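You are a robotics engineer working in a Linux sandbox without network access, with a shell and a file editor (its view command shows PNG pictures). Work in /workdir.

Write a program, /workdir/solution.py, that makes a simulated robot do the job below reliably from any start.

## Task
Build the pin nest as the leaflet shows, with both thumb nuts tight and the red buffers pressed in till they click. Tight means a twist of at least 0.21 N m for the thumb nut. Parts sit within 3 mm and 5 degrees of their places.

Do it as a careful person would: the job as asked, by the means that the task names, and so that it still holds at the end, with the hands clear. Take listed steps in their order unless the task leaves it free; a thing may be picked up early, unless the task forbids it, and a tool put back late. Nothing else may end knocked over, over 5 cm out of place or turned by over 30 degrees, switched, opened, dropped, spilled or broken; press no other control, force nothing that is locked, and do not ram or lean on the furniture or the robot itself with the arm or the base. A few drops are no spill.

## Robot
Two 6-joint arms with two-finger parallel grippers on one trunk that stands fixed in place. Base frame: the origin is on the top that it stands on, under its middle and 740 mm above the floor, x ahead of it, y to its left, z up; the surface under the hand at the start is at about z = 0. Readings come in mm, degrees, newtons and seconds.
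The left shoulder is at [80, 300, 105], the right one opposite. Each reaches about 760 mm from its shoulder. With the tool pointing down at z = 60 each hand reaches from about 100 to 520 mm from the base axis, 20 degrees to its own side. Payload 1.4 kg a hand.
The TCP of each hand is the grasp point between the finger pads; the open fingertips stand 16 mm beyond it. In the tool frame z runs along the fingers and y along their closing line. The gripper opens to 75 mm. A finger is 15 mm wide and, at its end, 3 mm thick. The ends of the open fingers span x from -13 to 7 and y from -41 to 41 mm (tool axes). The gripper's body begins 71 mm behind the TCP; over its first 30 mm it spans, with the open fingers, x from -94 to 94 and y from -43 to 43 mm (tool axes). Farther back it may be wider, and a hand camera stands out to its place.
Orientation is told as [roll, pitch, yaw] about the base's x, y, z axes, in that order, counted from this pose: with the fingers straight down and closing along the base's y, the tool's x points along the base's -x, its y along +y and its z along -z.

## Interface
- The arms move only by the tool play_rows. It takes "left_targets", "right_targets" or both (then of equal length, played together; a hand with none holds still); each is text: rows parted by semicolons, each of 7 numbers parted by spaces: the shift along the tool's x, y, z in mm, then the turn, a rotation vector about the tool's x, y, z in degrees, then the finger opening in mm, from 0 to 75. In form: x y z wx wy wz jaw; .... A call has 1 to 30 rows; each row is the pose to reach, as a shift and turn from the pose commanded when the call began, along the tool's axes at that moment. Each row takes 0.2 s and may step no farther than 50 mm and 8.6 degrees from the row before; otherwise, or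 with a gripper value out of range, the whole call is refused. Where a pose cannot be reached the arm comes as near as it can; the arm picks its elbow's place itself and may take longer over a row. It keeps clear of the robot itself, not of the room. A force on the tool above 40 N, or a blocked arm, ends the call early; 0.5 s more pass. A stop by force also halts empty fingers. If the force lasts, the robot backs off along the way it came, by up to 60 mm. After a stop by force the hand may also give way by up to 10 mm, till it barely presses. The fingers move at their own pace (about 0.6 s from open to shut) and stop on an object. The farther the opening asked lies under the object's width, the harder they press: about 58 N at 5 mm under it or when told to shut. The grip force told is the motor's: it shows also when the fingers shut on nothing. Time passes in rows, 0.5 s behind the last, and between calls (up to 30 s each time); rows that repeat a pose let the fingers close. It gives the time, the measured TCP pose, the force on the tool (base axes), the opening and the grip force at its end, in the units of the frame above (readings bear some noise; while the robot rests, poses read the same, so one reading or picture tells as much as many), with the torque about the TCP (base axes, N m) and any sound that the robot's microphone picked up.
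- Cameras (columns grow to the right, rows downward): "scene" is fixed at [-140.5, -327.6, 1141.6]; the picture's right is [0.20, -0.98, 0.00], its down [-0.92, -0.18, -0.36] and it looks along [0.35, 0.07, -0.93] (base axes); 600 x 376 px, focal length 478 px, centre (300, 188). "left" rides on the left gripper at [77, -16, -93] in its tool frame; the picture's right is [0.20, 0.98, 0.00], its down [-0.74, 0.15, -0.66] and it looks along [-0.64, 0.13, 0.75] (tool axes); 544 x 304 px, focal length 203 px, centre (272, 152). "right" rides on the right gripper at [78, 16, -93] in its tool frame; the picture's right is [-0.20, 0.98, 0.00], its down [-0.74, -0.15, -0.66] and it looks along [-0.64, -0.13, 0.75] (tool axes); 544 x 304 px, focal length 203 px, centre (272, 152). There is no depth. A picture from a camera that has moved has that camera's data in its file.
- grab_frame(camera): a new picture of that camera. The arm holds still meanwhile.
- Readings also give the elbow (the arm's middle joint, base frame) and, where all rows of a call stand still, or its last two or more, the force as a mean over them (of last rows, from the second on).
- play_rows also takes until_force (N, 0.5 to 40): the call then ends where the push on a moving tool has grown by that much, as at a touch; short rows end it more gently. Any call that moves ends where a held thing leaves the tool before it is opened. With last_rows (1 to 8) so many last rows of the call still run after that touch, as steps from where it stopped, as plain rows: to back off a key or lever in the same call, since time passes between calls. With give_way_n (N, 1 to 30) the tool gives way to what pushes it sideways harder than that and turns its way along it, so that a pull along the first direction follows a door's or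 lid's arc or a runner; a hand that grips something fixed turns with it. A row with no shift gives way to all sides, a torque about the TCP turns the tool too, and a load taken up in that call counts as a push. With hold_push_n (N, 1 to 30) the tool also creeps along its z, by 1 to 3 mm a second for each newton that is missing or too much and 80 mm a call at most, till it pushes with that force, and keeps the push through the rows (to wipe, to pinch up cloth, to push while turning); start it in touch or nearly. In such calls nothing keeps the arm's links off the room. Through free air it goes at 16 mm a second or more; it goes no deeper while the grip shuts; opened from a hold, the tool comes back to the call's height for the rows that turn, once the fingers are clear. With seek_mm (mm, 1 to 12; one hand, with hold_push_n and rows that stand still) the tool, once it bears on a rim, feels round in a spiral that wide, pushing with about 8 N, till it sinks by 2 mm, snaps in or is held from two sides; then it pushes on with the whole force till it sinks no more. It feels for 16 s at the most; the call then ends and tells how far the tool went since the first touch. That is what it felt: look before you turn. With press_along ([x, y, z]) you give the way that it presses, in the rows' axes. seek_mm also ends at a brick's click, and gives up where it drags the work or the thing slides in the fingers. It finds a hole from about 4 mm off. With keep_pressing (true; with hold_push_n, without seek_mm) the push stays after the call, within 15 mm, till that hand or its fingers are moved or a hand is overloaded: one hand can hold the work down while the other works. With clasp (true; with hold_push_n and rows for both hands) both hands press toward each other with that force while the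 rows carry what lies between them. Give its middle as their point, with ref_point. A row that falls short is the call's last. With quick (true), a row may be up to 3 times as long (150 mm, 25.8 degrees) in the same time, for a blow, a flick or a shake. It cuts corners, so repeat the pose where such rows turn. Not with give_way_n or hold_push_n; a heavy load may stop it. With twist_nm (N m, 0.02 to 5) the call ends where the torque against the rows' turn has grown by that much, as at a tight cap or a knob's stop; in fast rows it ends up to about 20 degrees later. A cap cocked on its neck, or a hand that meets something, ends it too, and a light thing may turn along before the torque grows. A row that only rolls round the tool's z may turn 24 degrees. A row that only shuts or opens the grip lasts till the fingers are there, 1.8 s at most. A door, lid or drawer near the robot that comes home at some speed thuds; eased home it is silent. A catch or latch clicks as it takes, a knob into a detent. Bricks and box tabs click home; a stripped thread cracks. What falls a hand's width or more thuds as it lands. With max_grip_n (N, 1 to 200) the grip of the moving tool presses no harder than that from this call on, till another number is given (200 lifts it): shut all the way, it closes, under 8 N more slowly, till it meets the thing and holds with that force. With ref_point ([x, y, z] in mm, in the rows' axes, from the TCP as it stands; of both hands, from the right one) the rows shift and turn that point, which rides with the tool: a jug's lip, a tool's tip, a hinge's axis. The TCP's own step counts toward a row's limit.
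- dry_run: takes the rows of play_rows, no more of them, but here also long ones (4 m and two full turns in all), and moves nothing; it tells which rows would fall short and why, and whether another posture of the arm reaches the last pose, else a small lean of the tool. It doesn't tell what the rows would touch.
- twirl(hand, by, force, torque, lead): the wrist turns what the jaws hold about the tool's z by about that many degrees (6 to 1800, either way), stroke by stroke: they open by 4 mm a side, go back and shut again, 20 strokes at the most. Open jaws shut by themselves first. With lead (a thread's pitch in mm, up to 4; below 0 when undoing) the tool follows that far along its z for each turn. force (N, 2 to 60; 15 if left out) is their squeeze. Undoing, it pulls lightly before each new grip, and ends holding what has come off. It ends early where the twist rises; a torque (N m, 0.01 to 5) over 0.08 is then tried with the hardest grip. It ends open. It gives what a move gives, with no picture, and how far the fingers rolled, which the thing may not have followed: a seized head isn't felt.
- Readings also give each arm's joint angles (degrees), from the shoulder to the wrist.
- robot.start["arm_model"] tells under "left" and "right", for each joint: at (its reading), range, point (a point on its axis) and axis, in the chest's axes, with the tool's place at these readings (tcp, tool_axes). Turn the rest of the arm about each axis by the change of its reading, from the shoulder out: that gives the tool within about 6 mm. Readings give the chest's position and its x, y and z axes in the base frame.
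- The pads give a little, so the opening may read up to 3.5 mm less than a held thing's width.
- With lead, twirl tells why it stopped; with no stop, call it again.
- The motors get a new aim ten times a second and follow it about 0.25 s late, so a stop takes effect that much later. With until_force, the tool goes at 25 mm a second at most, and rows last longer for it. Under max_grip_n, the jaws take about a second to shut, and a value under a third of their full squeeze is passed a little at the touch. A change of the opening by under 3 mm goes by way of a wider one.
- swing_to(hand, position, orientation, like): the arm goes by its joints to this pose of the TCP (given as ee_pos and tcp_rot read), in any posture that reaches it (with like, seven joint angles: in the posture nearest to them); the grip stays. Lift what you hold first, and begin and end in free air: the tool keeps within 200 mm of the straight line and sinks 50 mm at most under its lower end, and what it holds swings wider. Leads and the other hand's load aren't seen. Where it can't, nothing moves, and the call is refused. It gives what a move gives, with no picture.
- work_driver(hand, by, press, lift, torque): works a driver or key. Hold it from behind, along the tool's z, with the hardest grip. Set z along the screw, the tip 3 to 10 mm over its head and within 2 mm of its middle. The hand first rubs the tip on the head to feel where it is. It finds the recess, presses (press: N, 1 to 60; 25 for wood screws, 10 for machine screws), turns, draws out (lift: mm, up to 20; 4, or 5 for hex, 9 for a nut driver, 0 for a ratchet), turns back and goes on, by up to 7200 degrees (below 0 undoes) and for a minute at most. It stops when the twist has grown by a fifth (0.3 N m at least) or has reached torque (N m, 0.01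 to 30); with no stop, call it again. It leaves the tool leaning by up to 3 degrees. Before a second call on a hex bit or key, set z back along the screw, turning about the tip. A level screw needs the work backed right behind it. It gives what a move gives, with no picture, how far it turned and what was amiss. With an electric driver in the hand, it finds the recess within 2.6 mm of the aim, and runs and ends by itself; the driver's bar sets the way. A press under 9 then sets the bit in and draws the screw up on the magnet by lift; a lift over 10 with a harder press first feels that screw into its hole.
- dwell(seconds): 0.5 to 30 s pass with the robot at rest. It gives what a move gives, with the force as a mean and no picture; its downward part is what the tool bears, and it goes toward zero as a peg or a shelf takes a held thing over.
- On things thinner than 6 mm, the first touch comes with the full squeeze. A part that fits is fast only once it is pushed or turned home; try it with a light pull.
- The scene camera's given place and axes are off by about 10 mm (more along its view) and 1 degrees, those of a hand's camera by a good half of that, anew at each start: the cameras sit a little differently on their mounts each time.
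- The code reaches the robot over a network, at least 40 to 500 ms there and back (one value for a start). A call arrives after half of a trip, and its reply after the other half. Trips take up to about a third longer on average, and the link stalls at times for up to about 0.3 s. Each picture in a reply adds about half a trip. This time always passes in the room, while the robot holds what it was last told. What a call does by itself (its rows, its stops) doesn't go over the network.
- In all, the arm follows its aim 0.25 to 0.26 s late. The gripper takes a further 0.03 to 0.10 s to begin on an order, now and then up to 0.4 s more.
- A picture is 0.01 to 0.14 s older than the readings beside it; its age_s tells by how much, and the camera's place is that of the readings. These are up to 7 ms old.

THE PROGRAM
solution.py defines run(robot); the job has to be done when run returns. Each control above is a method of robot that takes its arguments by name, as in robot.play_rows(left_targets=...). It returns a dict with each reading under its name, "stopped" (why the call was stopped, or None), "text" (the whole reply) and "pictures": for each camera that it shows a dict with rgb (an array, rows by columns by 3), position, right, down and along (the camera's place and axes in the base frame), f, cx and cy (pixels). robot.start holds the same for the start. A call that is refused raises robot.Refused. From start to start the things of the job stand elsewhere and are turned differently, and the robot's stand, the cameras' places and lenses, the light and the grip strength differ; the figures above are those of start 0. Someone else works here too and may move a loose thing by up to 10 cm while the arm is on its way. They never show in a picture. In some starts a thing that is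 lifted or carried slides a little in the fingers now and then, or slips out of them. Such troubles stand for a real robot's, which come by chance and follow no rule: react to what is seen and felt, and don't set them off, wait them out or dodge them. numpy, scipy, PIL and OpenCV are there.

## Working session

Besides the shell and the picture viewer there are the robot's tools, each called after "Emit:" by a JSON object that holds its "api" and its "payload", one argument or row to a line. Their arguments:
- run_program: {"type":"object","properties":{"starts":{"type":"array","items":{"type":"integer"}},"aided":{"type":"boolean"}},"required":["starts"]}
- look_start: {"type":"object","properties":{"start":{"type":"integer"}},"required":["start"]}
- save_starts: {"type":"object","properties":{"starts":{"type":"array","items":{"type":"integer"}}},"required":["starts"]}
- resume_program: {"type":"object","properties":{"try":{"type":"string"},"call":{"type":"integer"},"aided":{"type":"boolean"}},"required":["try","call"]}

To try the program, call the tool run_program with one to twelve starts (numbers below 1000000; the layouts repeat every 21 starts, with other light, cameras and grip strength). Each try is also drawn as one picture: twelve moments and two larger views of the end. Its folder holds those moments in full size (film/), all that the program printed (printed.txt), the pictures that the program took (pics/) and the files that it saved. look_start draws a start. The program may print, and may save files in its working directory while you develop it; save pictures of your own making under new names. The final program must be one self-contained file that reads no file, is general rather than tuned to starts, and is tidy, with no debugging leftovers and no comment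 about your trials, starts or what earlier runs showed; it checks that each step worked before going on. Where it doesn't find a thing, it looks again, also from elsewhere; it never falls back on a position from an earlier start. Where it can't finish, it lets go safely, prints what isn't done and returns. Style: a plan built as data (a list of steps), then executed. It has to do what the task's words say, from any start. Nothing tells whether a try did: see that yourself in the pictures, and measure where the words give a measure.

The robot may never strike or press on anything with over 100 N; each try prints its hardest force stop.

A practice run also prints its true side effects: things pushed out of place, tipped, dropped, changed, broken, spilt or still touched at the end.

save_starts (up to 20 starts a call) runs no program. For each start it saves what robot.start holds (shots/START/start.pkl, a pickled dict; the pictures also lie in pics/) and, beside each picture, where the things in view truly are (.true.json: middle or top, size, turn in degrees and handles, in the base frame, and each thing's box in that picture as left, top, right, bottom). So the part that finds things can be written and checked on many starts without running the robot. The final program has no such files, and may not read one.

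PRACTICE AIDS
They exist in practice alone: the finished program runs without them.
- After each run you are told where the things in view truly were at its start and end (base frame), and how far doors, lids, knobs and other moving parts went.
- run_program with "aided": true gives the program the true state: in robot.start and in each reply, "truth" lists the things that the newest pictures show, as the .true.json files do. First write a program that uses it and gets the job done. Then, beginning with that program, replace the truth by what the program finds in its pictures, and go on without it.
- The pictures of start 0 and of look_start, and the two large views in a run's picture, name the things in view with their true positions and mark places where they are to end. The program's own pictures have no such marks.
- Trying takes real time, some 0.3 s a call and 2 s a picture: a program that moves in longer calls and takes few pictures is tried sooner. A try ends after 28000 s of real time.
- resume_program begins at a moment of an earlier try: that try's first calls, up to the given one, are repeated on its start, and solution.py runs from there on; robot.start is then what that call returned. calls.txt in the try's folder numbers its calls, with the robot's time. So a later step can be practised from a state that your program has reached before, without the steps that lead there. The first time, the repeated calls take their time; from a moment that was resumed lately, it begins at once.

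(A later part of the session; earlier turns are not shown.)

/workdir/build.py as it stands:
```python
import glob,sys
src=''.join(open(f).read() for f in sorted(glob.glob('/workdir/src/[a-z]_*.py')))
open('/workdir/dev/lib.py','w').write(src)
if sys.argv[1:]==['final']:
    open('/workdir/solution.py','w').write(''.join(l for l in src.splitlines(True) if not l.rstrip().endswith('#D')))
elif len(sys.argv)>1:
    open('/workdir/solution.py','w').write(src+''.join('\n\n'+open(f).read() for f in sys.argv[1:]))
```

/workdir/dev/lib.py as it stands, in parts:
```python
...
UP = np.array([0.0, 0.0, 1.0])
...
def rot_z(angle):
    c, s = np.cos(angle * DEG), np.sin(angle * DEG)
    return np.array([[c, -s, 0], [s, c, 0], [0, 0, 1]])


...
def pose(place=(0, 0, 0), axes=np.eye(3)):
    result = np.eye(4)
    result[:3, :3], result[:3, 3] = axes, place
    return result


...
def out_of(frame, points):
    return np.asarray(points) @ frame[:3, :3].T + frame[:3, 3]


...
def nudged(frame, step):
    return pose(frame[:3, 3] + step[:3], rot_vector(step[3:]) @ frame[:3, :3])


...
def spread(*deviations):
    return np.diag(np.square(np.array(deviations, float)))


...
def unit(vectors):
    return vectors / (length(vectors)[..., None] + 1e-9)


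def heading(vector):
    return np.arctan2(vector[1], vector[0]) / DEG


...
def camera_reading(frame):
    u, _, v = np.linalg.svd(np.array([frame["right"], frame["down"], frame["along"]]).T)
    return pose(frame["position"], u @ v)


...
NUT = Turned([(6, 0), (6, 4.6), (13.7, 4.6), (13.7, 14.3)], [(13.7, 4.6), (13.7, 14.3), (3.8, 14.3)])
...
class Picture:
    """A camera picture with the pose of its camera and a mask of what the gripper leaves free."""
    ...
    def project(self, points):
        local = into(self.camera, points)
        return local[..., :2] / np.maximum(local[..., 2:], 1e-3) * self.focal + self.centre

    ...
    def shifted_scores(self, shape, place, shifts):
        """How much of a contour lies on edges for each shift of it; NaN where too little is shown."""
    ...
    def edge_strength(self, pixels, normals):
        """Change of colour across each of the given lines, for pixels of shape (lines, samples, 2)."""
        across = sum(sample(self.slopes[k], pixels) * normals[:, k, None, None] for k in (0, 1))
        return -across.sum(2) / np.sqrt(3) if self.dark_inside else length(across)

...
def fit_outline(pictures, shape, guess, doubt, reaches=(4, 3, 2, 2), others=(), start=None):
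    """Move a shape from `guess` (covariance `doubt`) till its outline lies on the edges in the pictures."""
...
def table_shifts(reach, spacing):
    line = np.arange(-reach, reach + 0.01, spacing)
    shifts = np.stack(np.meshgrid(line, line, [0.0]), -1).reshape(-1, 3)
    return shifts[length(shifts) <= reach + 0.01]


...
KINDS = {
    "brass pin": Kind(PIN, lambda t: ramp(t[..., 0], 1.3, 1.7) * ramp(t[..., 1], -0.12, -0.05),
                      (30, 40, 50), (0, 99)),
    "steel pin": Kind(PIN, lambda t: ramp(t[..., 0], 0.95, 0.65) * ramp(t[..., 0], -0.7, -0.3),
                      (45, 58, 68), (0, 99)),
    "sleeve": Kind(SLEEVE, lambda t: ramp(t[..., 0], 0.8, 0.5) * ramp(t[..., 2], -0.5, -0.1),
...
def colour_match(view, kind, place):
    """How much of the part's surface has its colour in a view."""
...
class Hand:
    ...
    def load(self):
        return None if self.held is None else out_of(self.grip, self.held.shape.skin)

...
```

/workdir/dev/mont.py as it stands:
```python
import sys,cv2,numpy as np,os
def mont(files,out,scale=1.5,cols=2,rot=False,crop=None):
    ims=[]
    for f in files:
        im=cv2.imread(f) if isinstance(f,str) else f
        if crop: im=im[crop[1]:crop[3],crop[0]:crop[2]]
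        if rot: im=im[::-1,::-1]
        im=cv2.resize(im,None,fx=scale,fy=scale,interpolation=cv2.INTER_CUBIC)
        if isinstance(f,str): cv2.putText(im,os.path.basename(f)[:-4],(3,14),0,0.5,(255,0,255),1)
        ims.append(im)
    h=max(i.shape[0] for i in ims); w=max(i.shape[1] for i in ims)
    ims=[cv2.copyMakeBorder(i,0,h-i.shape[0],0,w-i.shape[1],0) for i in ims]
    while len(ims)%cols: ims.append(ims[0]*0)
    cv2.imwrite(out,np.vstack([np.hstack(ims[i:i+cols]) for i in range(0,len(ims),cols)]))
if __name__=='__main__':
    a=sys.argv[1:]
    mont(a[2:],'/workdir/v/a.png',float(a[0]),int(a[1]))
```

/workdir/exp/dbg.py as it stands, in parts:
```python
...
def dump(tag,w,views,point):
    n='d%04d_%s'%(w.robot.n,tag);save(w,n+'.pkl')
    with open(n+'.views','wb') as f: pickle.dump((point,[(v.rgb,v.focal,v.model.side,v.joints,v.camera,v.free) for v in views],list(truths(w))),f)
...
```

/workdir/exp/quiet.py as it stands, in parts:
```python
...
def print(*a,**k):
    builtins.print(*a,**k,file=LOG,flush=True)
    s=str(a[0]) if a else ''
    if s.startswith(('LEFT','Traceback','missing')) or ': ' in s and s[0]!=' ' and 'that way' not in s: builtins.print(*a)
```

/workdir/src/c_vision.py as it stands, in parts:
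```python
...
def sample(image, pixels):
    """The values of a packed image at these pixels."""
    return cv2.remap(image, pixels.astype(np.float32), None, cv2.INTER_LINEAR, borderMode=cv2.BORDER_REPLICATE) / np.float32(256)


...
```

View /workdir/v/a.png

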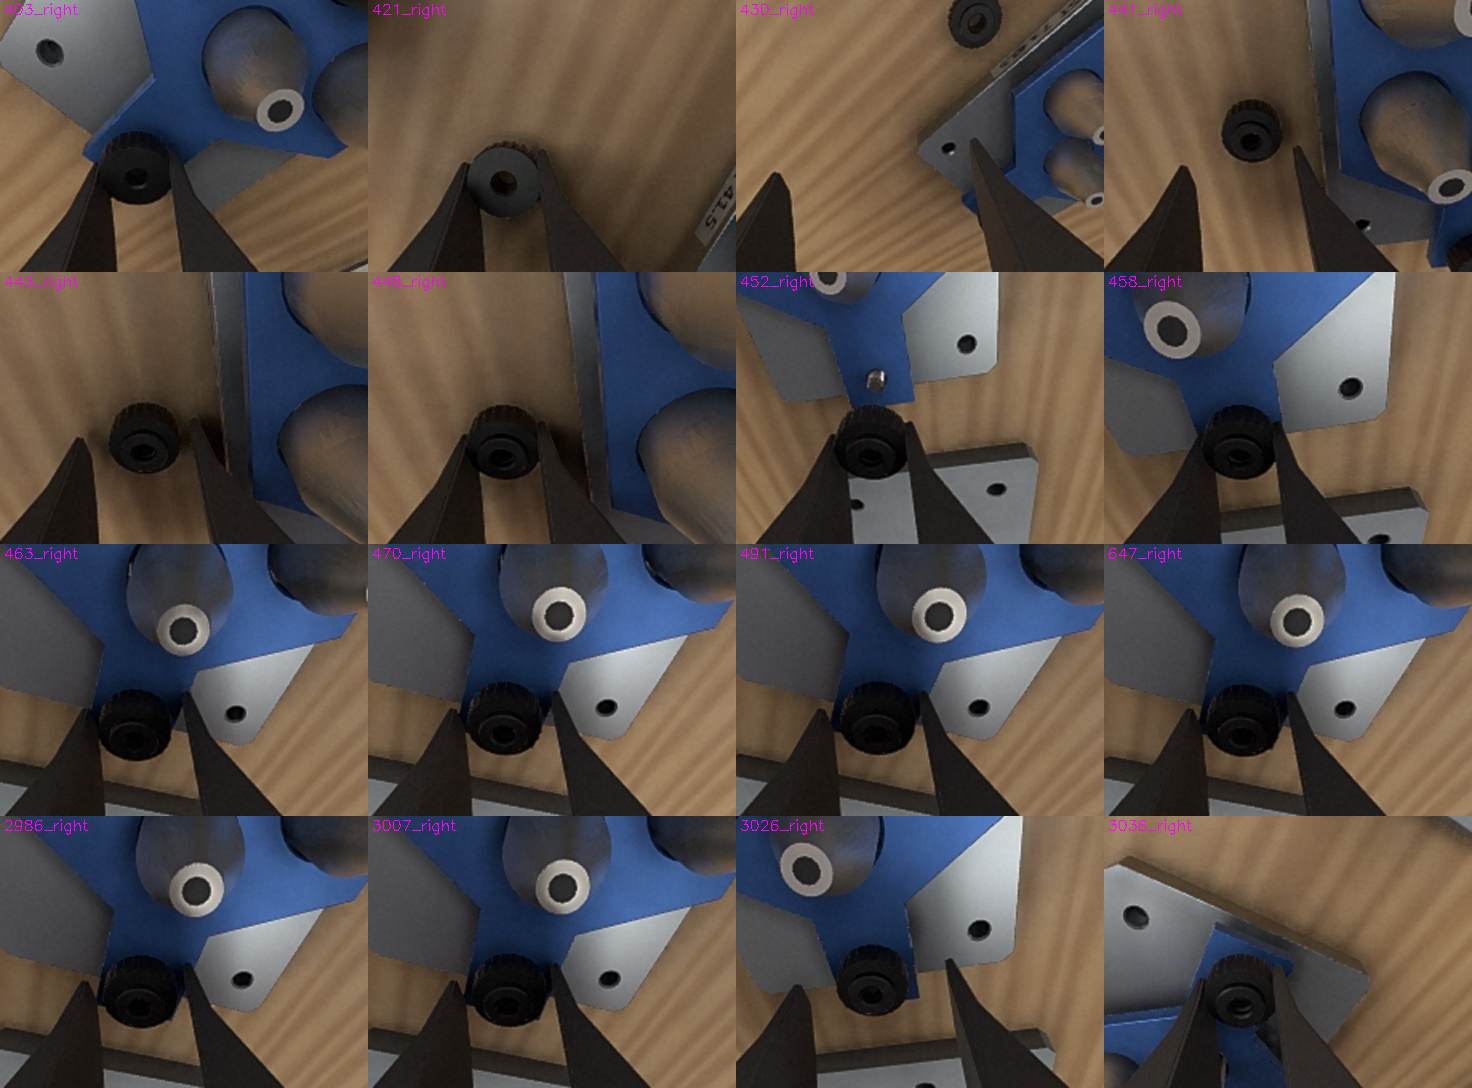

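```bash
cd /workdir && sed -n 1,30p src/e_finding.py && sed -n '/^Kind = /,$p' src/e_finding.py && cat src/h_planning.py
```

```text
# ---------------------------------------------------------------- finding things

KEEPER_REST = 16.0
MOST_SLANT = 1.7
PLATES = {"base": BASE, "keeper": KEEPER, "holder": HOLDER}
ROUGH_VIEW_DOUBT = spread(12, 12, 8, 3, 3, 3)


class Grid:
    """Square cells over the part of the table that the hands can reach."""
    CORNER, SIZE = np.array([-120.0, -920.0]), np.array([800, 1840])

    def __init__(self, cell):
        self.cell = cell
        self.shape = tuple(self.SIZE // cell)
        self.points = self.place(np.stack(np.indices(self.shape), -1))

    def place(self, cells):
        flat = self.CORNER + np.asarray(cells) * self.cell
        return np.concatenate([flat, 0 * flat[..., :1]], -1)

    def cells(self, points):
        cells = ((points[..., :2] - self.CORNER) / self.cell + 0.5).astype(int).clip(0, np.array(self.shape) - 1)
        return cells[..., 0], cells[..., 1]

    def seen_by(self, picture, height):
        """A window of cells under a picture, the tint shown for each at this height, and where one is shown."""
        span = MOST_SLANT * picture.eye[2]
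Kind = namedtuple("Kind", "shape colour colour_heights leans")
KINDS = {
    "brass pin": Kind(PIN, lambda t: ramp(t[..., 0], 1.3, 1.7) * ramp(t[..., 1], -0.12, -0.05),
                      (30, 40, 50), (0, 99)),
    "steel pin": Kind(PIN, lambda t: ramp(t[..., 0], 0.95, 0.65) * ramp(t[..., 0], -0.7, -0.3),
                      (45, 58, 68), (0, 99)),
    "sleeve": Kind(SLEEVE, lambda t: ramp(t[..., 0], 0.8, 0.5) * ramp(t[..., 2], -0.5, -0.1),
                   (12,), (0, 90)),
    "nut": Kind(NUT, lambda t: ramp(t[..., 0], 0.9, 0.6) * ramp(t[..., 2], 0.1, -0.25),
                (14,), (0, 180, 90)),
    "buffer": Kind(BUFFER, lambda t: ramp(t[..., 0], 0.8, 1.2) * ramp(t[..., 1], -0.12, -0.25),
                   (20, 26), (0, 94, 180)),
}


def robot_parts():
    feet = [pose(arm_foot(side) * [1, 1, 0]) for side in SIDES.values()]
    return ([Thing("mounting plate", MOUNTING_PLATE, foot) for foot in feet]
            + [Thing("arm", ARM_FOOT, foot) for foot in feet] + [Thing("mast", MAST, pose())])


def floor_under(points, things):
    """Height of the table, or of a plate among the things, under each point."""
    floor = np.zeros(points.shape[:-1])
    for thing in things:
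        if thing.shape in (BASE, HOLDER, MOUNTING_PLATE, KEEPER):
            x, y, _ = np.moveaxis(into(thing.pose, points), -1, 0)
            on_it = thing.shape.footprint.distance(x, y) < 0
            floor[on_it] = np.maximum(floor[on_it], thing.place[2] + thing.shape.height)
    return floor


def fused(views, feature, heights):
    """Mean over the views of a feature of the tint that they show for each cell, and how many show it."""
    total, count = np.zeros(FINE.shape), np.zeros(FINE.shape)
    for view in views:
        window, tint, shown = FINE.seen_by(view, heights)
        total[window] += feature(tint) * shown
        count[window] += shown
    return total / np.maximum(count, 1), count


def blurred(cells, radius):
    return cv2.GaussianBlur(cells.astype(np.float32), (0, 0), radius / FINE.cell)


def near_views(views, point, most=7):
    steep = [view for view in views if length((point - view.eye)[:2]) < MOST_SLANT * view.eye[2]]
    inside = [view for view in steep if np.all(np.abs(view.project(point) - view.centre) < view.centre + 40)]
    return sorted(inside, key=lambda view: length(view.eye - point) + 200 * (not view.shows(view.project(point))))[:most]


def upper_mean(scores):
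    """Mean of the better part of the scores along the first axis, as some views may be blocked."""
    ranked = -np.sort(-scores, 0)
    weights = np.isfinite(ranked) * np.exp(-np.arange(len(ranked)) / 3).reshape(-1, *[1] * (ranked.ndim - 1))
    return np.nansum(ranked * weights, 0) / (weights.sum(0) + 0.1)


def sweep(views, shape, rests, points, most):
    """The best poses of a shape, tried in each of its resting poses at each of the points."""
    scores, postures = np.zeros(len(points)), np.zeros(len(points), int)
    tiles = points[:, :2] // 80 @ [1000, 1]
    for tile in np.unique(tiles):
        members = np.flatnonzero(tiles == tile)
        centre = points[members].mean(0)
        chosen = near_views(views, centre, 7 if len(rests) == 1 else 4)
        if chosen:
            tried = upper_mean(np.array([[view.shifted_scores(shape, pose(centre) @ rest, points[members] - centre)
                                          for rest in rests] for view in chosen]))
            scores[members], postures[members] = tried.max(0), tried.argmax(0)
    found = []
    while len(found) < most and scores.max(initial=0) > 0.25:
        best = scores.argmax()
        found.append(pose(points[best]) @ rests[postures[best]])
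        scores[length(points - points[best]) < 0.7 * shape.radius] = 0
    return found


def resting_doubt(place, shift):
    """Covariance for a part that rests on something and may be `shift` off."""
    if abs(place[2, 2]) > 0.95:
        return spread(shift, shift, 0.7, 0.3, 0.3, 0.3)
    return spread(shift, shift, 1.2, 2, 2, 8)


def colour_match(view, kind, place):
    """How much of the part's surface has its colour in a view."""
    shape = kind.shape
    radii = 0.7 * np.interp(kind.colour_heights, shape.profile[:, 1], shape.profile[:, 0])
    spots = np.vstack([ring_points((0, 0, z), radius, 9)[:, :3] for z, radius in zip(kind.colour_heights, radii)])
    pixels = view.project(out_of(place, spots))
    shown = view.shows(pixels)
    return kind.colour(sample(view.tint, pixels[None])[0])[shown].mean() if shown.any() else 0.0


def wood_around(view, shape, place):
    """How much of the ground round a part is bare table in a view."""
    pixels = view.project(ring_points(out_of(place, shape.height / 2 * UP) * [1, 1, 0], shape.radius + 8, 6)[:, :3])
    return np.mean(1 - unlike_wood(sample(view.tint, pixels[None])))


def judge(views, kind, place, others):
    """How surely the views show a part at this pose, from 0 to 1; one view alone can only vouch for one that stands."""
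    on_table = floor_under(place[:3, 3][None], others)[0] == 0
    scores = []
    for view in views:
        fit = fit_outline([view], kind.shape, place, view.doubt_at(place[:3, 3]), (2, 2), others)
        if fit.seen > 0.45:
            ground = ramp(wood_around(view, kind.shape, place), -0.25, 0.25) if on_table else 0.9
            scores.append(fit.score * ground * ramp(colour_match(view, kind, fit.pose), 0.05, 0.6))
    return float(upper_mean(np.array(scores + [0] * (1 + (lean_of(place) > 3) - len(scores)))))


def likely_places(views, kind, heights, least, cells, others):
    """The points on the floor of those cells over which the views show the colour of a kind of part."""
    floor = floor_under(FINE.points, others)
    coloured = blurred(np.mean([fused(views, kind.colour, floor + height)[0] for height in heights], 0), 4)
    cells = cells & (coloured > least) & (np.indices(FINE.shape).sum(0) % 2 > 0)
    points = FINE.points[cells] + floor[cells, None] * UP
    for other in others:
        points = points[other.distance(points + 9 * UP) > 0.45 * kind.shape.radius]
    return points


def judged(views, name, guesses, others, doubt=None):
    """The part that best fits the views near each guessed pose, after how surely they show it."""
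    kind, candidates = KINDS[name], []
    for guess in guesses:
        chosen = near_views(views, guess[:3, 3])
        place = guess if doubt is None else fit_outline(chosen, kind.shape, guess, doubt, (6, 5, 4), others).pose
        place = fit_outline(chosen, kind.shape, place, resting_doubt(place, 3), (3, 3, 2, 2), others).pose
        candidates.append((judge(chosen, kind, place, others), Thing(name, kind.shape, place)))
    print("   sure of", name, sorted((round(c[0], 2), c[1].middle.round().tolist(), round(lean_of(c[1].pose))) for c in candidates)[::-1][:7])  #D
    return candidates


def surest(candidates, wanted, known, margin=0.0):
    """The surest of the candidates that have room beside each other, no more of each kind than are wanted."""
    found = []
    for sureness, thing in sorted(candidates, key=lambda candidate: -candidate[0]):
        needed = wanted[thing.kind] > sum(other.kind == thing.kind for other in found)
        if needed and sureness > (0.49 if thing.shape is PIN else 0.55) + margin:
            skin = out_of(thing.pose, thing.shape.skin)
            if skin[:, 2].min() > -8 and all(other.distance(skin).min() > -6 and other.distance(thing.middle) > 2 for other in known + found):
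                found.append(thing)
    return found


def find_parts(views, wanted, known, region):
    """Look for loose parts at rest in a region: `wanted` tells how many of each kind, `known` what else is there."""
    foreign, count = fused(views, unlike_wood, 12)
    in_reach = np.min([length(FINE.points - arm_foot(side)) for side in SIDES.values()], 0) < 640
    vacant = region & in_reach & (count > 0) & ((blurred(foreign, 20) < 0.7) | (floor_under(FINE.points, known) > 0))
    candidates = []
    for turn, (name, kind) in itertools.product(range(3), KINDS.items()):
        found = surest(candidates, wanted, known, 0.14)
        number = wanted[name] - sum(thing.kind == name for thing in found)
        if number <= 0 or turn >= len(kind.leans):
            continue
        others, on_its_side = [*known, *found], kind.leans[turn] % 180 > 0
        rests = [pose(axes=rot_z(yaw)) @ resting(kind.shape, kind.leans[turn]) for yaw in range(0, 360, 12 if on_its_side else 360)]
        heights, least = ([kind.shape.radius], 0.45) if on_its_side else (kind.colour_heights, 0.25)
        points = likely_places(views, kind, heights, least, vacant, others)
        candidates += judged(views, name, sweep(views, kind.shape, rests, points, number + 10), others)
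    return surest(candidates, wanted, known)


def find_askew(views, name, point, others):
    """Look round a point for parts that lean on something or lie on top of it."""
    kind = KINDS[name]
    points = likely_places(views, kind, kind.shape.radius + np.array([0, 12]), 0.35, length((FINE.points - point)[..., :2]) < 150, others)
    guesses = []
    for lift in (0, 9, 18):
        rests = [pose(lift * UP, rot_z(yaw)) @ resting(kind.shape, lean) for lean in range(0, 181, 20)
                 for yaw in np.linspace(0, 360, int(22 * np.sin(lean * DEG)) + 1, endpoint=False)]
        guesses += sweep(views, kind.shape, rests, points, 12)
    return surest(judged(views, name, guesses, others, spread(5, 5, 6, 12, 12, 12)), {name: 3}, others, 0.04)


# ---------------------------------------------------------------- planning

# How a kind of part is held: its width between the pads, the opening to come down with, how far beyond the TCP
# the pads take it, at what height on the part, how far over that the hand stops to look,
# and at what leans it may be put down, the best first.
Hold = namedtuple("Hold", "width opening depth height hover leans")
HOLDS = {
    PIN: Hold(27, 49, 6, 37.5, 58, (0, 99)),
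    SLEEVE: Hold(20, 40, 11, 8, 35, (0, 20, 35)),
    NUT: Hold(28, 42, 11, 9.5, 35, (0, 12, 22, 90, 100)),
    BUFFER: Hold(17.5, 42, 9, 22, 40, (0, 94, 115, 130)),
    KEEPER: Hold(34, 50, 10, 4, 40, ()),
}
TILTS = (0, 10, -10, 20, -20, 30, 38, -28, -36)
TAB_GRIP = 82.0
PIN_SHOULDER, PIN_COLLAR = {1: 48.3, -1: 51.5}, 19.0
NUT_OPENING = 37
SAFE_HEIGHT = 84.0
RELAY_COST = 120
FAVOURED_ROLLS = (0, 50, -50, 85, -85)
Stance = namedtuple("Stance", "cost tool")
NO_STANCE = Stance(np.inf, None)


def cheapest(options, default):
    return min((option for option in options if option[0] < np.inf), key=lambda option: option[0], default=default)


def grip_at(shape, tilt, height=None, yaw=0):
    """The pose of a part in fingers that lean by `tilt` against its axis."""
    hold = HOLDS[shape]
    pads = tool_pose((0, TAB_GRIP * (shape is KEEPER), height or hold.height), yaw, tilt)
    return inverse(pads @ pose((0, 0, -hold.depth)))


def backed_off(shape, tool, floor=0.0):
    """A tool pose drawn back along the fingers till their open ends clear the floor, as far as they still hold the part."""
    hold = HOLDS[shape]
    lowest = out_of(tool, finger_points(hold.opening))[:, 2].min()
    return tool @ pose((0, 0, -np.clip((floor + 2.5 - lowest) / max(-tool[2, 2], 0.5), 0, 14.5 - hold.depth)))


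def squared(grip):
    """The same grip of a round part, with the part's y turned to the fingers' closing line."""
    return grip @ pose(axes=rot_z(heading(grip[1]) - 90))


def tilt_in(grip):
    """How far the fingers lean against the axis of the part that they hold."""
    return np.arctan2(-grip[0, 2], -grip[2, 2]) / DEG


def grips_for(shape, lean=0.0):
    """The ways to take a part that leans by this much, each after how awkward it is."""
    ways = (1, -1)
    if shape is KEEPER:
        return [(abs(tilt), grip_at(shape, tilt, yaw=90 * way)) for tilt in TILTS for way in ways]
    if lean < 25:
        return [(abs(tilt) / 2, grip_at(shape, tilt)) for tilt in TILTS]
    if shape is PIN:
        return [(effort + abs(slant) / 2, grip_at(shape, way * (lean - slant), height))
                for slant in (0, 12, -12, 24, -24, 36, -36, 48) for way in ways
                for effort, height in ((52 - 7 * way + 100 * (way < 0 and slant < -12), PIN_SHOULDER[way]), (220, PIN_COLLAR))]
    return [(200 - 4 * slant, grip_at(shape, way * (lean - slant))) for slant in (42, 38, 32, 20, 0, -20, -35) for way in ways]


def spun(shape, place):
    """The poses that a part cannot be told from, as far as a hand from above could use them."""
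    if shape is KEEPER:
        spins = (0, 180)
    elif abs(place[2, 2]) > 0.9:
        spins = range(0, 360, 15)
    else:
        spins = heading(place[2]) + np.array([0, 180])[:, None] + [0, 12, -12, 24, -24, 34, -34]
    return [place @ pose(axes=rot_z(spin)) for spin in np.ravel(spins)]


def cramped(side, tool):
    """How far the hand or its camera comes into the space round the foot of an arm that the robot may keep it out of."""
    points = out_of(tool, [(-25, 0, -42), (80, -16 * side, -100)])
    across = np.min([length((points - arm_foot(one))[:, :2]) for one in SIDES.values()], 0)
    return np.sum(np.maximum((152, 112) - np.hypot(across, np.maximum(points[:, 2] - 78, 0)), 0))


def headroom(hand, tool, height):
    """As much of this height over a tool pose as is within the arm's reach."""
    heights = height * np.array([1, 0.85, 0.7, 0.55, 0.4, 0.3])
    return next((height for height in heights if joint_room(hand.model.joints(raised(tool, height))) >= 3), 0)


def stance_cost(hand, scene, tool, jaw, rise, ignore):
    """How awkward a tool pose and the way up from it are; infinite if they are out of reach or blocked.

    After each setback another roll of the wrist is favoured, so that the same thing is not tried twice.
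    """
    if tool[2, 2] > -0.5 or length(tool[:3, 3] - arm_foot(hand.side)) > 680:
        return np.inf
    if any(np.abs((tool - other) * [55, 55, 55, 1]).max() < 12 for other in hand.barred):
        return np.inf
    path = [hand.model.joints(raised(tool, height)) for height in (0, rise)]
    room = min(map(joint_room, path))
    if room < 3:
        return np.inf
    points = hand.points(path[0], jaw)
    if points[:, 2].min() < 0:
        return np.inf
    gap = scene.clearance(np.vstack([points + height * UP for height in np.arange(0, rise + 1, 12)]), ignore)
    if gap < 0.3:
        return np.inf
    sway, roll = path[0][4] - 90, path[0][5] - FAVOURED_ROLLS[scene.setbacks % len(FAVOURED_ROLLS)]
    posture = (roll / 40) ** 2 + (sway / 15) ** 2 + 200 * tool[2, 1] ** 2 + 6 * cramped(hand.side, tool)
    return 60 / min(gap, 15) + 40 / min(room, 20) + posture


def best_stance(hand, scene, tools, jaw, rise, ignore):
    return cheapest((Stance(stance_cost(hand, scene, tool, jaw, rise, ignore), tool) for tool in tools), NO_STANCE)


def taking_stance(hand, scene, thing, place, grip):
    """The least awkward tool pose that takes a part in this grip.

    In a tight spot a finger may come down close by it, or the hand may come in low.
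    """
    hold, floor = HOLDS[thing.shape], floor_under(out_of(place, [thing.shape.height / 2 * UP]), scene.besides(thing))[0]
    tools = [way @ inverse(grip) for way in spun(thing.shape, place)]
    asides = (0, 5, -5, 9, -9)[:5 if 25 < lean_of(place) < 155 else 3]
    best = NO_STANCE
    for effort, aside, rise in [*[(12 * abs(aside), aside, hold.hover) for aside in asides], (130, 0, 0.3 * hold.hover)]:
        if effort < best.cost:
            shifted = [backed_off(thing.shape, tool @ pose((0, aside, 0)), floor) for tool in tools]
            cost, tool = best_stance(hand, scene, shifted, hold.opening, rise, [thing])
            best = cheapest([best, Stance(cost + effort, tool)], NO_STANCE)
    return best


def roomy_opening(scene, thing, tool):
    """The opening with which to come down on a part: wider than it needs, as far as there is room."""
    def roomy(opening):
        points = np.vstack([out_of(raised(tool, height), finger_points(opening)) for height in (0, 12, 24, 36)])
        return points[:, 2].min() > 1.5 and scene.clearance(points, [thing]) > 8
    least = HOLDS[thing.shape].opening
    return next(filter(roomy, (least + 14, least + 7)), least)


def stroke_yaws(hand, scene, seat):
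    """The longest run of yaws, counted from the stud's direction, through which a hand can turn a nut clockwise."""
    tcp = (scene.place_of(seat) @ inverse(grip_at(NUT, 0)))[:3, 3]
    bearing, ignore = heading(tcp - arm_foot(hand.side)), [hand.held, scene.fitted.get(seat)]
    runs = itertools.groupby(range(98, -99, -14),
                             lambda yaw: stance_cost(hand, scene, tool_pose(tcp, bearing + yaw), NUT_OPENING, 12, ignore) < np.inf)
    return max((list(run) for free, run in runs if free), key=len, default=[])


def seat_stance(hand, scene, seat, grip):
    """The tool pose that has a part in this grip in its seat; for a nut, it is the one that begins a stroke."""
    shape, place = shape_of(seat.kind), scene.place_of(seat)
    places = spun(shape, place)
    if shape is NUT:
        yaws = stroke_yaws(hand, scene, seat) if abs(tilt_in(grip)) < 8 else []
        ahead = heading(place[:3, 3] - arm_foot(hand.side)) - yaw_of(place @ inverse(grip))
        places = [place @ pose(axes=rot_z(ahead + yaws[1 + scene.setbacks % 3]))] if len(yaws) > 9 else []
    tools = [place @ inverse(grip) for place in places]
    return best_stance(hand, scene, tools, HOLDS[shape].width + 6, SAFE_HEIGHT - seat.rest, [hand.held, scene.fitted.get(seat)])


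def ways_on(hands, scene, seat, lean):
    """For a part that leans by this much: each hand and grip, after the effort of getting it to its seat from there."""
    shape, ways = shape_of(seat.kind), []
    for hand in hands:
        swung = seat_stance(hand, scene, seat, grip_at(shape, 20)) if shape is PIN and lean > 25 else None
        for effort, grip in grips_for(shape, lean):
            onward = swung or seat_stance(hand, scene, seat, inverse(backed_off(shape, inverse(grip))))
            ways.append((effort + min(onward.cost, RELAY_COST), hand, grip))
    return sorted(ways, key=lambda way: way[0])


def choose_part(hands, scene, seat):
    """The hand, the part and the tool pose with which to begin on a seat; parts that lie on the base come first."""
    best = (np.inf, None, None, None)
    parts, ways = scene.loose(seat.kind), cache(lambda lean: ways_on(hands, scene, seat, lean))
    for thing in sorted(parts, key=lambda thing: lean_of(thing.pose)):
        off_base = BASE.footprint.distance(*into(scene.base.pose, thing.middle)[:2]) > 5
        for effort, hand, grip in ways(5 * round(lean_of(thing.pose) / 5)):
            effort += 25 * thing.misses + 300 * off_base
            if effort + 6 < best[0]:
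                stance = taking_stance(hand, scene, thing, thing.pose, grip)
                best = min(best, (effort + stance.cost, hand, thing, stance.tool), key=lambda option: option[0])
    if best[0] == np.inf:
        for hand in hands:
            hand.barred.clear()
        raise Trouble(f"no {seat.kind} is in sight and in reach", parts[0].middle if parts else scene.last_seen.get(seat.kind))
    print("   chose", best[0] - 300, best[1].name, best[2].middle, "lean", lean_of(best[2].pose), "tilt", tilt_in(inverse(best[3]) @ best[2].pose), "spin", best[3][2, 1] / DEG)  #D
    return best[1:]


def choose_relay(hand, hands, scene, seat):
    """The tool pose that puts the held part down where it is best taken up again for its seat, or else where it came from."""
    thing, tilt = hand.held, tilt_in(hand.grip)
    shape, hold = thing.shape, HOLDS[thing.shape]
    spots = scene.free_spots(45, [thing])
    for lean in (lean for lean in hold.leans if abs(abs(tilt) - lean) < 58):
        rest, options = resting(shape, lean * np.sign(tilt)), []
        for effort, taker, grip in ways_on(hands, scene, seat, 0 if lean < 45 else 92)[:3]:
            def detour(spot):
                stretch = sum((length(spot - arm_foot(one.side)) - 320) ** 2 for one in (hand, taker))
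                return stretch / 800 + length(spot - hand.tool[:3, 3]) / 25
            for spot in sorted(spots, key=detour)[:45:3]:
                tools = [pose(spot, rot_z(yaw)) @ rest @ inverse(hand.grip) for yaw in range(0, 360, 20)]
                giving = best_stance(hand, scene, [raised(tool, 1.5) for tool in tools], hold.width + 9, hold.hover, [thing])
                if giving.tool is not None:
                    taking = taking_stance(taker, scene, thing, giving.tool @ hand.grip if lean > 45 else pose(spot), grip)
                    options.append((effort + detour(spot) + giving.cost + min(taking.cost, RELAY_COST), raised(giving.tool, -1.5)))
        if options:
            print("   relay", lean, cheapest(options, None)[0], cheapest(options, None)[1][:3, 3])  #D
            return cheapest(options, None)[1]
    rests = [raised(rest.pose, KEEPER_REST) for rest in scene.named("plate rest") if shape is KEEPER]
    tools = [raised(place @ inverse(hand.grip), 1.5) for home in [*rests, hand.source] for place in spun(shape, home)]
    tool = best_stance(hand, scene, tools, hold.width + 9, 25, [thing]).tool
    if tool is None:
        raise Trouble(f"there is no room to put the {thing.kind} down")
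    return raised(tool, -1.5)


def choose_swing(hand, scene, tilt):
    """A tool pose low over bare table, fingers down, from which the hand can also lean by `tilt`."""
    here = hand.tool[:3, 3]
    spots = scene.free_spots(45, [hand.held])
    for spot in sorted(spots, key=lambda spot: length(spot - here) + 2 * abs(length(spot - arm_foot(hand.side)) - 300)):
        def cost(yaw):
            return sum(stance_cost(hand, scene, tool_pose(spot + 68 * UP, yaw, one), 30, 20, [hand.held]) for one in (0, tilt))
        effort, yaw = cheapest([(cost(yaw), yaw) for yaw in range(0, 360, 20)], (np.inf, 0))
        if effort < 50:
            return tool_pose(spot + 68 * UP, yaw)
    raise Trouble("there is no room to swing the pin upright")


def viewpoints(hand, scene, point):
    """Tool poses from which a hand's camera sees a point on the table from different sides."""
    bearing, found = heading(point - arm_foot(hand.side)), []
    for turn in np.array([0, 70, -70]) + 20 * (scene.setbacks % 3 - 1):
        tools = [pose(point * [1, 1, 0], rot_z(bearing) @ rot_y(-tilt) @ rot_z(turn) @ FINGERS_DOWN) @ pose((0, 0, -away))
                 for tilt, away in ((0, 115), (15, 120), (-15, 120), (30, 135), (42, 160), (-30, 135))]
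        found += [tool for tool in tools if stance_cost(hand, scene, tool, 75, 0, ()) < 35][:1]
    return found


def cruising(joints):
    return np.array([joints[0], -5, 90, 78, 90, joints[5]])


def find_way(hand, scene, goal):
    """Waypoints in joint angles that take the hand and its load to `goal` clear of everything, or None."""
    load, jaw = hand.load(), max(hand.jaw, hand.opening)

    def gap(path):
        points = np.vstack([hand.points(joints, jaw, load) for joints in path])
        return min(scene.clearance(points, [hand.held]), points[:, 2].min() + 5), points[:, 2].min()

    def column(end):
        lifts = [hand.model.joints(raised(hand.model.tool(end), height)) for height in (25, 50, 75, 100)]
        return [end, *itertools.takewhile(lambda joints: joint_room(joints) > 2, lifts)]

    ups, downs = column(hand.joints), column(goal)
    highs = [top + share * (cruising(top) - top) for top in (ups[-1], downs[-1]) for share in (0.3, 0.6, 1)]
    for top, other in itertools.permutations((ups[-1], downs[-1])):
        aside = cruising(np.r_[min(top[0], 40), top[1:]])
        highs += [np.r_[top[0], PARKED[1:]], np.r_[top[:5], other[5]], aside, np.r_[aside[:5], other[5]],
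                  np.r_[other[0], top[1:]], np.r_[min(top[0], 65), top[1:]]]
    bent = [hand.model.joints(raised(hand.model.tool(top), 50)).clip(JOINT_MIN + 3, JOINT_MAX - 3) for top in (ups[-1], downs[-1])]
    nodes = [*ups, *highs, *[joints for joints in bent if joint_room(joints) > 0], *downs[::-1]]
    gaps = [gap([node])[0] for node in (hand.joints, goal)]
    costs = np.array([[12 + np.max(np.abs(a - b) * [1, 1, 1, 1, 1, 0.8]) for b in nodes] for a in nodes])
    checked = set()
    while True:
        previous = shortest_path(costs, indices=0, return_predecessors=True)[1]
        if previous[-1] < 0:
            return None
        way = [len(nodes) - 1]
        while way[0] != 0:
            way.insert(0, previous[way[0]])
        legs = [leg for leg in zip(way, way[1:]) if leg not in checked]
        if not legs:
            return [nodes[k] for k in way[1:]]
        for a, b in legs:
            checked.add((a, b))
            least, lowest = gap([nodes[a], *hand.between(nodes[a], nodes[b], 16)])
            if b < len(ups) or a >= len(nodes) - len(downs):
                costs[a, b] += 300 * max(min(gaps[0], gaps[-1], 4) - 1.5 - least, 0)
            else:
                costs[a, b] += 25 * max(16 - least, 0) + 300 * max(4 - least, 0) + 4 * max(SAFE_HEIGHT + 6 - lowest, 0)
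            costs[a, b] *= least > min(gaps[0], gaps[-1], 2) - 4
```

```bash
cd /workdir && grep -h "nut height" runs/04[1-7]*/log.txt runs/04[1-7]*/printed.txt 2>/dev/null | awk '{print $3}' | sort -n | head -8 | tr '\n' ' '; echo; sed -n '/^def resting(/,/^$/p' src/*.py; cat runs/048_start210/pics/443_right.json | head -c 600; echo; cat exp/e6.py; cat exp/quiet.py; cat dev/off.py; python3 - <<'E'
import cv2,numpy as np,sys
sys.path.insert(0,'dev')
from mont import mont
ims=[]
for k in (415,417,421,441,443,448,452,463):
    import glob
    f=glob.glob('runs/048_start210/pics/%d_right.png'%k)
    if f:
        im=cv2.imread(f[0]); ims.append(np.uint8(np.clip(np.sqrt(im/255.)*400,0,255)))
mont(ims,'v/a.png',3.5,4,crop=(215,80,315,180))
E
```

```text
-0.87 -0.38 -0.01 0.08 0.1 0.14 0.15 0.23 
def resting(shape, lean):
    """The pose of a part that leans by this much, touches the table and has its middle over the origin."""
    centred = pose(axes=rot_y(lean)) @ pose((0, 0, -shape.height / 2))
    return raised(centred, -out_of(centred, shape.skin)[:, 2].min())

{"position": [229.6, -260.5, 113.9], "right": [0.9727, -0.2306, 0.0241], "down": [-0.1844, -0.7069, 0.6828], "along": [-0.1404, -0.6687, -0.7302], "f": 203.3, "cx": 272.0, "cy": 152.0, "age_s": 0.098}
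def run(robot): finish(begin(robot))
import builtins
LOG=open('log.txt','a')
def print(*a,**k):
    builtins.print(*a,**k,file=LOG,flush=True)
    s=str(a[0]) if a else ''
    if s.startswith(('LEFT','Traceback','missing')) or ': ' in s and s[0]!=' ' and 'that way' not in s: builtins.print(*a)
import sys,time
exec(open('/workdir/dev/lib.py').read());exec(open('/workdir/exp/dbg.py').read())
class R: start=None;Refused=Exception
def get(name): return restore(R,name)
def get_views(w,name):
    point,raw,*truth=pickle.load(open('/workdir/runs/'+name+'.views','rb'));views=[]
    for rgb,f,side,joints,camera,free in raw:
        v=View({'rgb':rgb,'f':f},[h for h in w.hands if h.side==side][0].model,joints,75);v.camera,v.free=camera,free;views.append(v)
    return point,views,truth[0] if truth else []
```

View /workdir/v/a.png

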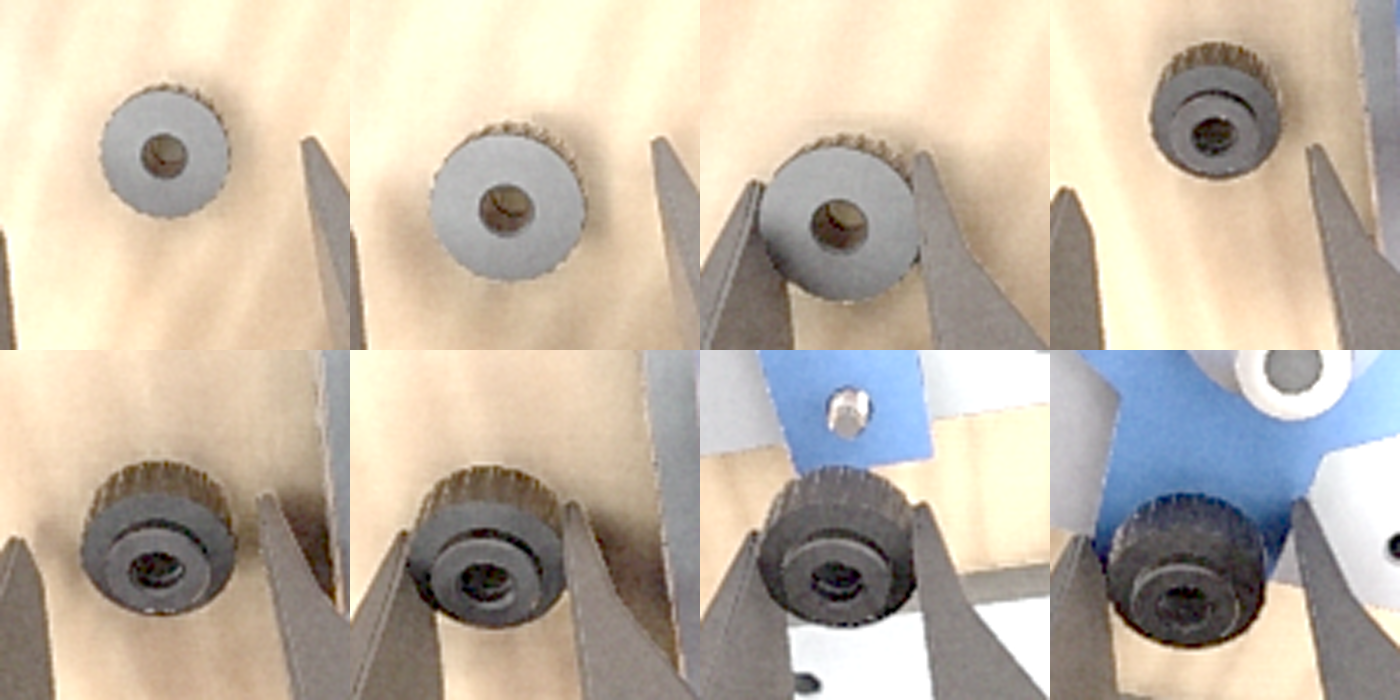

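```bash
cd /workdir && python3 build.py >/dev/null; cat > dev/nf.py <<'E'
import glob,json,sys,pickle,os
exec(open('/workdir/dev/lib.py').read())
out=[]
runs=sorted(glob.glob('runs/04[348]_*'))[int(sys.argv[1])::2]
for run in runs:
    for f in glob.glob(run+'/pics/*.png'):
        k=int(os.path.basename(f).split('_')[0])
        if 'scene' in f or k<250 or k>(470 if '210' in run else 700): continue
        j=json.load(open(f[:-4]+'.json'))
        if not 85<j['position'][2]<175: continue
        rgb=cv2.imread(f)[...,::-1]
        cam=camera_reading(j)
        d=cv2.blur(rgb.max(2),(21,21))[90:150,235:310]
        if d.min()>95: continue
        p=Picture(rgb,j['f'],cam)
        ray=cam[:3,:3]@[0,(122-152)/j['f'],1]; c=cam[:3,3]+ray*(10-cam[2,3])/ray[2]
        best=None
        for z in (-8,0,8):
            g=pose([c[0],c[1],z]); sh=table_shifts(24,2)
            s=np.nan_to_num(p.shifted_scores(NUT,g,sh))
            g=nudged(g,np.r_[sh[s.argmax()],0,0,0])
            fit=fit_outline([p],NUT,g,spread(4,4,5,2,2,.3),(3,3,2,2))
            if best is None or fit.score>best.score: best=fit
        if best.score>0.5 and colour_match(p,KINDS['nut'],best.pose)>0.5:
            out.append((f,cam,j['f'],best.pose,best.score))
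pickle.dump(out,open('dev/nf%s.pkl'%sys.argv[1],'wb')); print(len(out))
E
time (timeout 100 python3 dev/nf.py 0 & timeout 100 python3 dev/nf.py 1; wait)
```

```text
147
110
real	0m33.861s
user	0m54.499s
sys	0m4.663s
```

```bash
cd /workdir && cat > dev/nf2.py <<'E'
import glob,json,sys,pickle,os
sys.path.insert(0,'dev')
from mont import mont
exec(open('/workdir/dev/lib.py').read())
data=sum([pickle.load(open('dev/nf%d.pkl'%k,'rb')) for k in (0,1)],[])
def relief(p,place):
    """edge strength on the near half of the face"""
    top=out_of(place,[0,0,14.3]); b=heading(p.eye-top)
    ways=np.array([rot_z(b+a)[:,0] for a in range(-50,51,10)])
    radii=np.arange(6,11.1,0.5)
    pts=top+radii[None,:,None]*ways[:,None]
    px=p.project(pts); n=unit(px[:,-1]-px[:,0])
    st=p.edge_strength(px,n)
    level=np.sqrt(np.median(p.rgb[px[...,1].astype(int),px[...,0].astype(int)]))
    return np.median(st.max(1)), level
rows=[]
for f,cam,fo,place,sc in data:
    p=Picture(cv2.imread(f)[...,::-1],fo,cam)
    r,l=relief(p,place)
    u,v=p.project(out_of(place,[0,0,10])).astype(int)
    im=cv2.imread(f); im=np.uint8(np.clip(np.sqrt(im/255.)*350,0,255)); im=cv2.copyMakeBorder(im,40,40,40,40,0)[v+5:v+75,u+5:u+75].copy()
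    if im.shape[:2]!=(70,70): continue
    im=cv2.resize(im,None,fx=1.4,fy=1.4)
    cv2.putText(im,'%.1f'%r,(0,10),0,0.4,(0,0,255),1); cv2.putText(im,f.split('_')[1][5:8]+' '+os.path.basename(f)[:3],(0,95),0,0.35,(255,0,0),1)
    rows.append((r,im,f))
rows.sort(key=lambda r:-r[0])
print(np.round([r[0] for r in rows],1))
mont([r[1] for r in rows[:120]],'v/a.png',1,15)
E
python3 dev/nf2.py
```

```text
[68.5 58.2 50.1 49.3 48.8 44.2 43.4 40.2 39.6 37.7 37.6 37.4 37.1 37.
 36.1 33.4 33.  32.7 32.4 32.2 31.  30.1 29.5 28.4 28.3 28.1 28.  28.
 27.6 27.1 25.1 23.9 23.4 22.2 21.9 21.7 20.8 19.8 18.  17.3 16.2 14.8
 14.8 14.7 14.1 14.  12.9 12.8 12.5 12.4 12.2 11.9 11.9 11.7 11.  11.
 11.  10.9 10.8 10.7 10.4 10.   9.7  9.6  9.5  9.4  9.4  9.4  9.3  9.
  8.8  8.7  8.7  8.6  8.5  8.5  8.1  8.   7.9  7.9  7.9  7.8  7.7  7.6
  7.5  7.5  7.4  7.3  7.3  7.2  7.2  7.2  7.1  7.1  7.1  7.   7.   7.
  6.9  6.9  6.9  6.8  6.8  6.8  6.8  6.7  6.7  6.7  6.7  6.6  6.6  6.5
  6.5  6.4  6.3  6.2  6.1  6.1  6.1  6.1  6.   6.   6.   6.   5.9  5.9
  5.8  5.8  5.8  5.8  5.8  5.8  5.8  5.7  5.7  5.7  5.7  5.6  5.6  5.6
  5.6  5.6  5.5  5.5  5.5  5.5  5.5  5.4  5.4  5.3  5.3  5.3  5.2  5.2
  5.2  5.2  5.2  5.1  5.1  5.1  5.1  5.   5.   5.   5.   5.   4.9  4.8
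  4.8  4.8  4.8  4.7  4.7  4.7  4.6  4.5  4.5  4.5  4.4  4.4  4.3  4.3
  4.3  4.3  4.3  4.2  4.1  4.1  4.1  4.1  4.1  4.   4.   3.9  3.9  3.9
  3.9  3.8  3.8  3.8  3.7  3.7  3.7  3.7  3.7  3.7  3.6  3.6  3.5  3.5
  3.5  3.5  3.5  3.4  3.4  3.4  3.4  3.3  3.3  3.3  3.2  3.2  3.2  3.2
  3.2  3.1  3.1  3.1  3.   3.   3.   2.9  2.9  2.9  2.8  2.8  2.7  2.7
  2.6  2.5  2.5  2.5  2.4  2.4  2.3  2.3  2.2  2.2  2.1  2.1  2.   1.9
  1.9  1.9  1.6  1.5  1.5]
```

View /workdir/v/a.png

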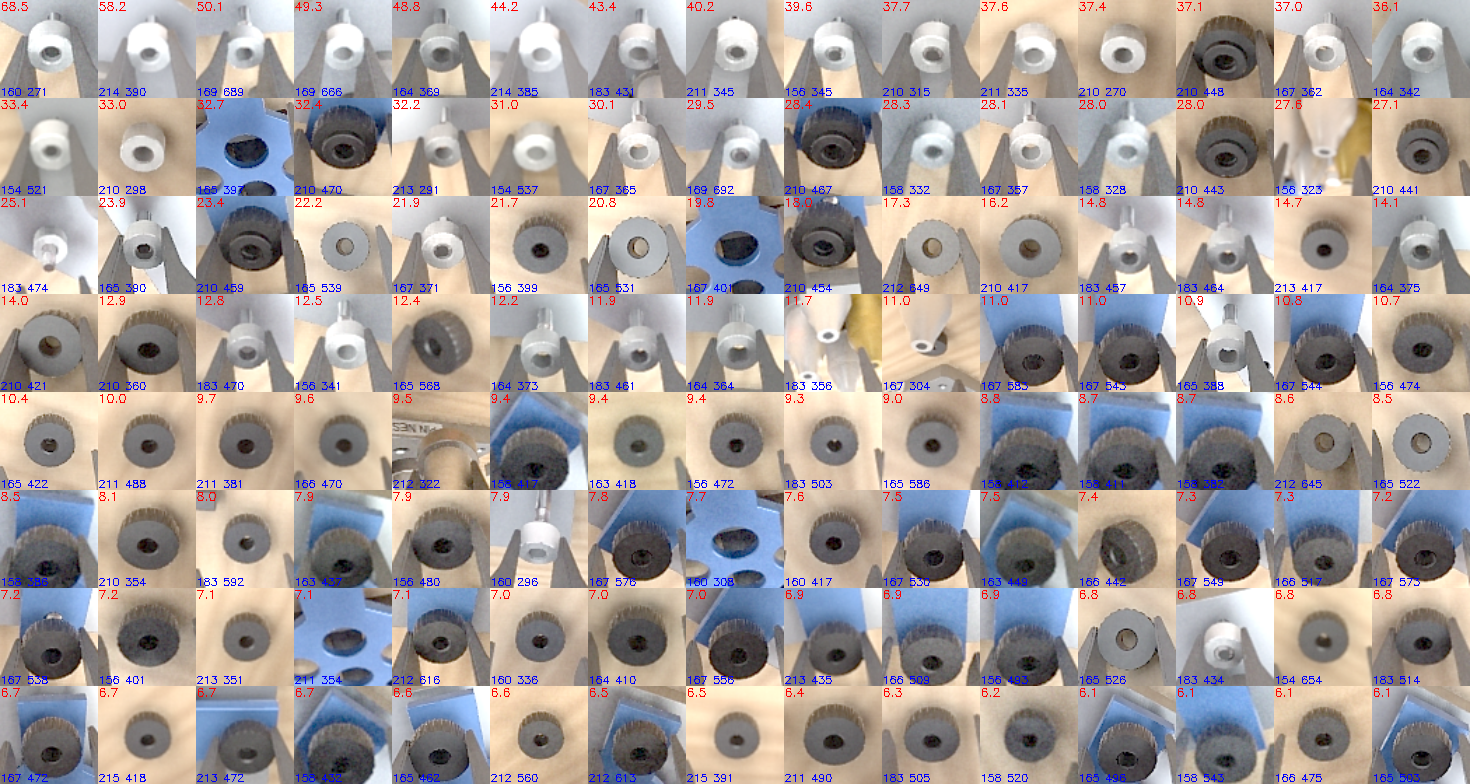

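```bash
cd /workdir && python3 - <<'E'
s=open('dev/nf2.py').read()
a=s.index('def relief'); b=s.index('rows=[]')
s=s[:a]+'''def relief(p,place):
    face=out_of(place,NUT.height*UP)
    ways=np.array([rot_z(heading(p.eye-face)+a)[:,0] for a in range(-40,41,10)])
    light=sample(p.tint,p.project(face+np.arange(3,12.6,0.5)[:,None]*ways[:,None]))[...,2]
    dips=np.minimum(light[:,:-10],light[:,10:])-light[:,5:-5]
    return 100*np.median(dips.max(1)),0
'''+s[b:]
s=s.replace("rows[:120]","rows[:60]")
open('dev/nf2.py','w').write(s)
E
sed -n '/^def tint_of/,/^$/p' src/c_vision.py; python3 dev/nf2.py | head -7
```

```text
def tint_of(rgb):
    """Warmth, greenness and lightness of each pixel, such that the wooden table reads 1, 0, 0."""
    red, green, blue = np.moveaxis(np.log(cv2.GaussianBlur(rgb.astype(np.float32), (0, 0), 0.7) + 6), 2, 0)
    tint = np.stack([red - blue, green - (red + blue) / 2, (red + green + blue) / 3], -1)
    woody = tint[(np.abs(tint[..., 0] - 0.55) < 0.27) & (np.abs(tint[..., 1] - 0.05) < 0.1) & (tint[..., 2] > 4)]
    wood = np.median(woody, 0) if len(woody) > 4000 else (0.5, 0.05, 4.75)
    tint[..., 0] /= wood[0]
    tint[..., 1] -= wood[1] * tint[..., 0]
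    tint[..., 2] -= wood[2]
    return tint

[ 82.4  68.4  68.4  18.4  17.2  14.1  12.1  11.3  10.9  10.9  10.5  10.5
  10.2  10.2  10.2   9.8   9.8   9.4   9.    9.    9.    8.6   8.6   8.6
   8.6   8.2   8.2   8.2   8.2   7.8   7.4   7.4   7.4   7.4   7.4   7.
   7.    7.    6.6   6.6   6.2   5.9   5.5   5.5   5.1   5.1   5.1   5.1
   4.7   4.7   4.7   4.7   4.3   4.3   4.3   4.3   4.3   4.3   3.9   3.9
   3.9   3.9   3.9   3.9   3.9   3.9   3.5   3.5   3.5   3.5   3.5   3.5
   3.5   3.1   3.1   3.1   3.1   2.7   2.7   2.7   2.7   2.7   2.7   2.7
```

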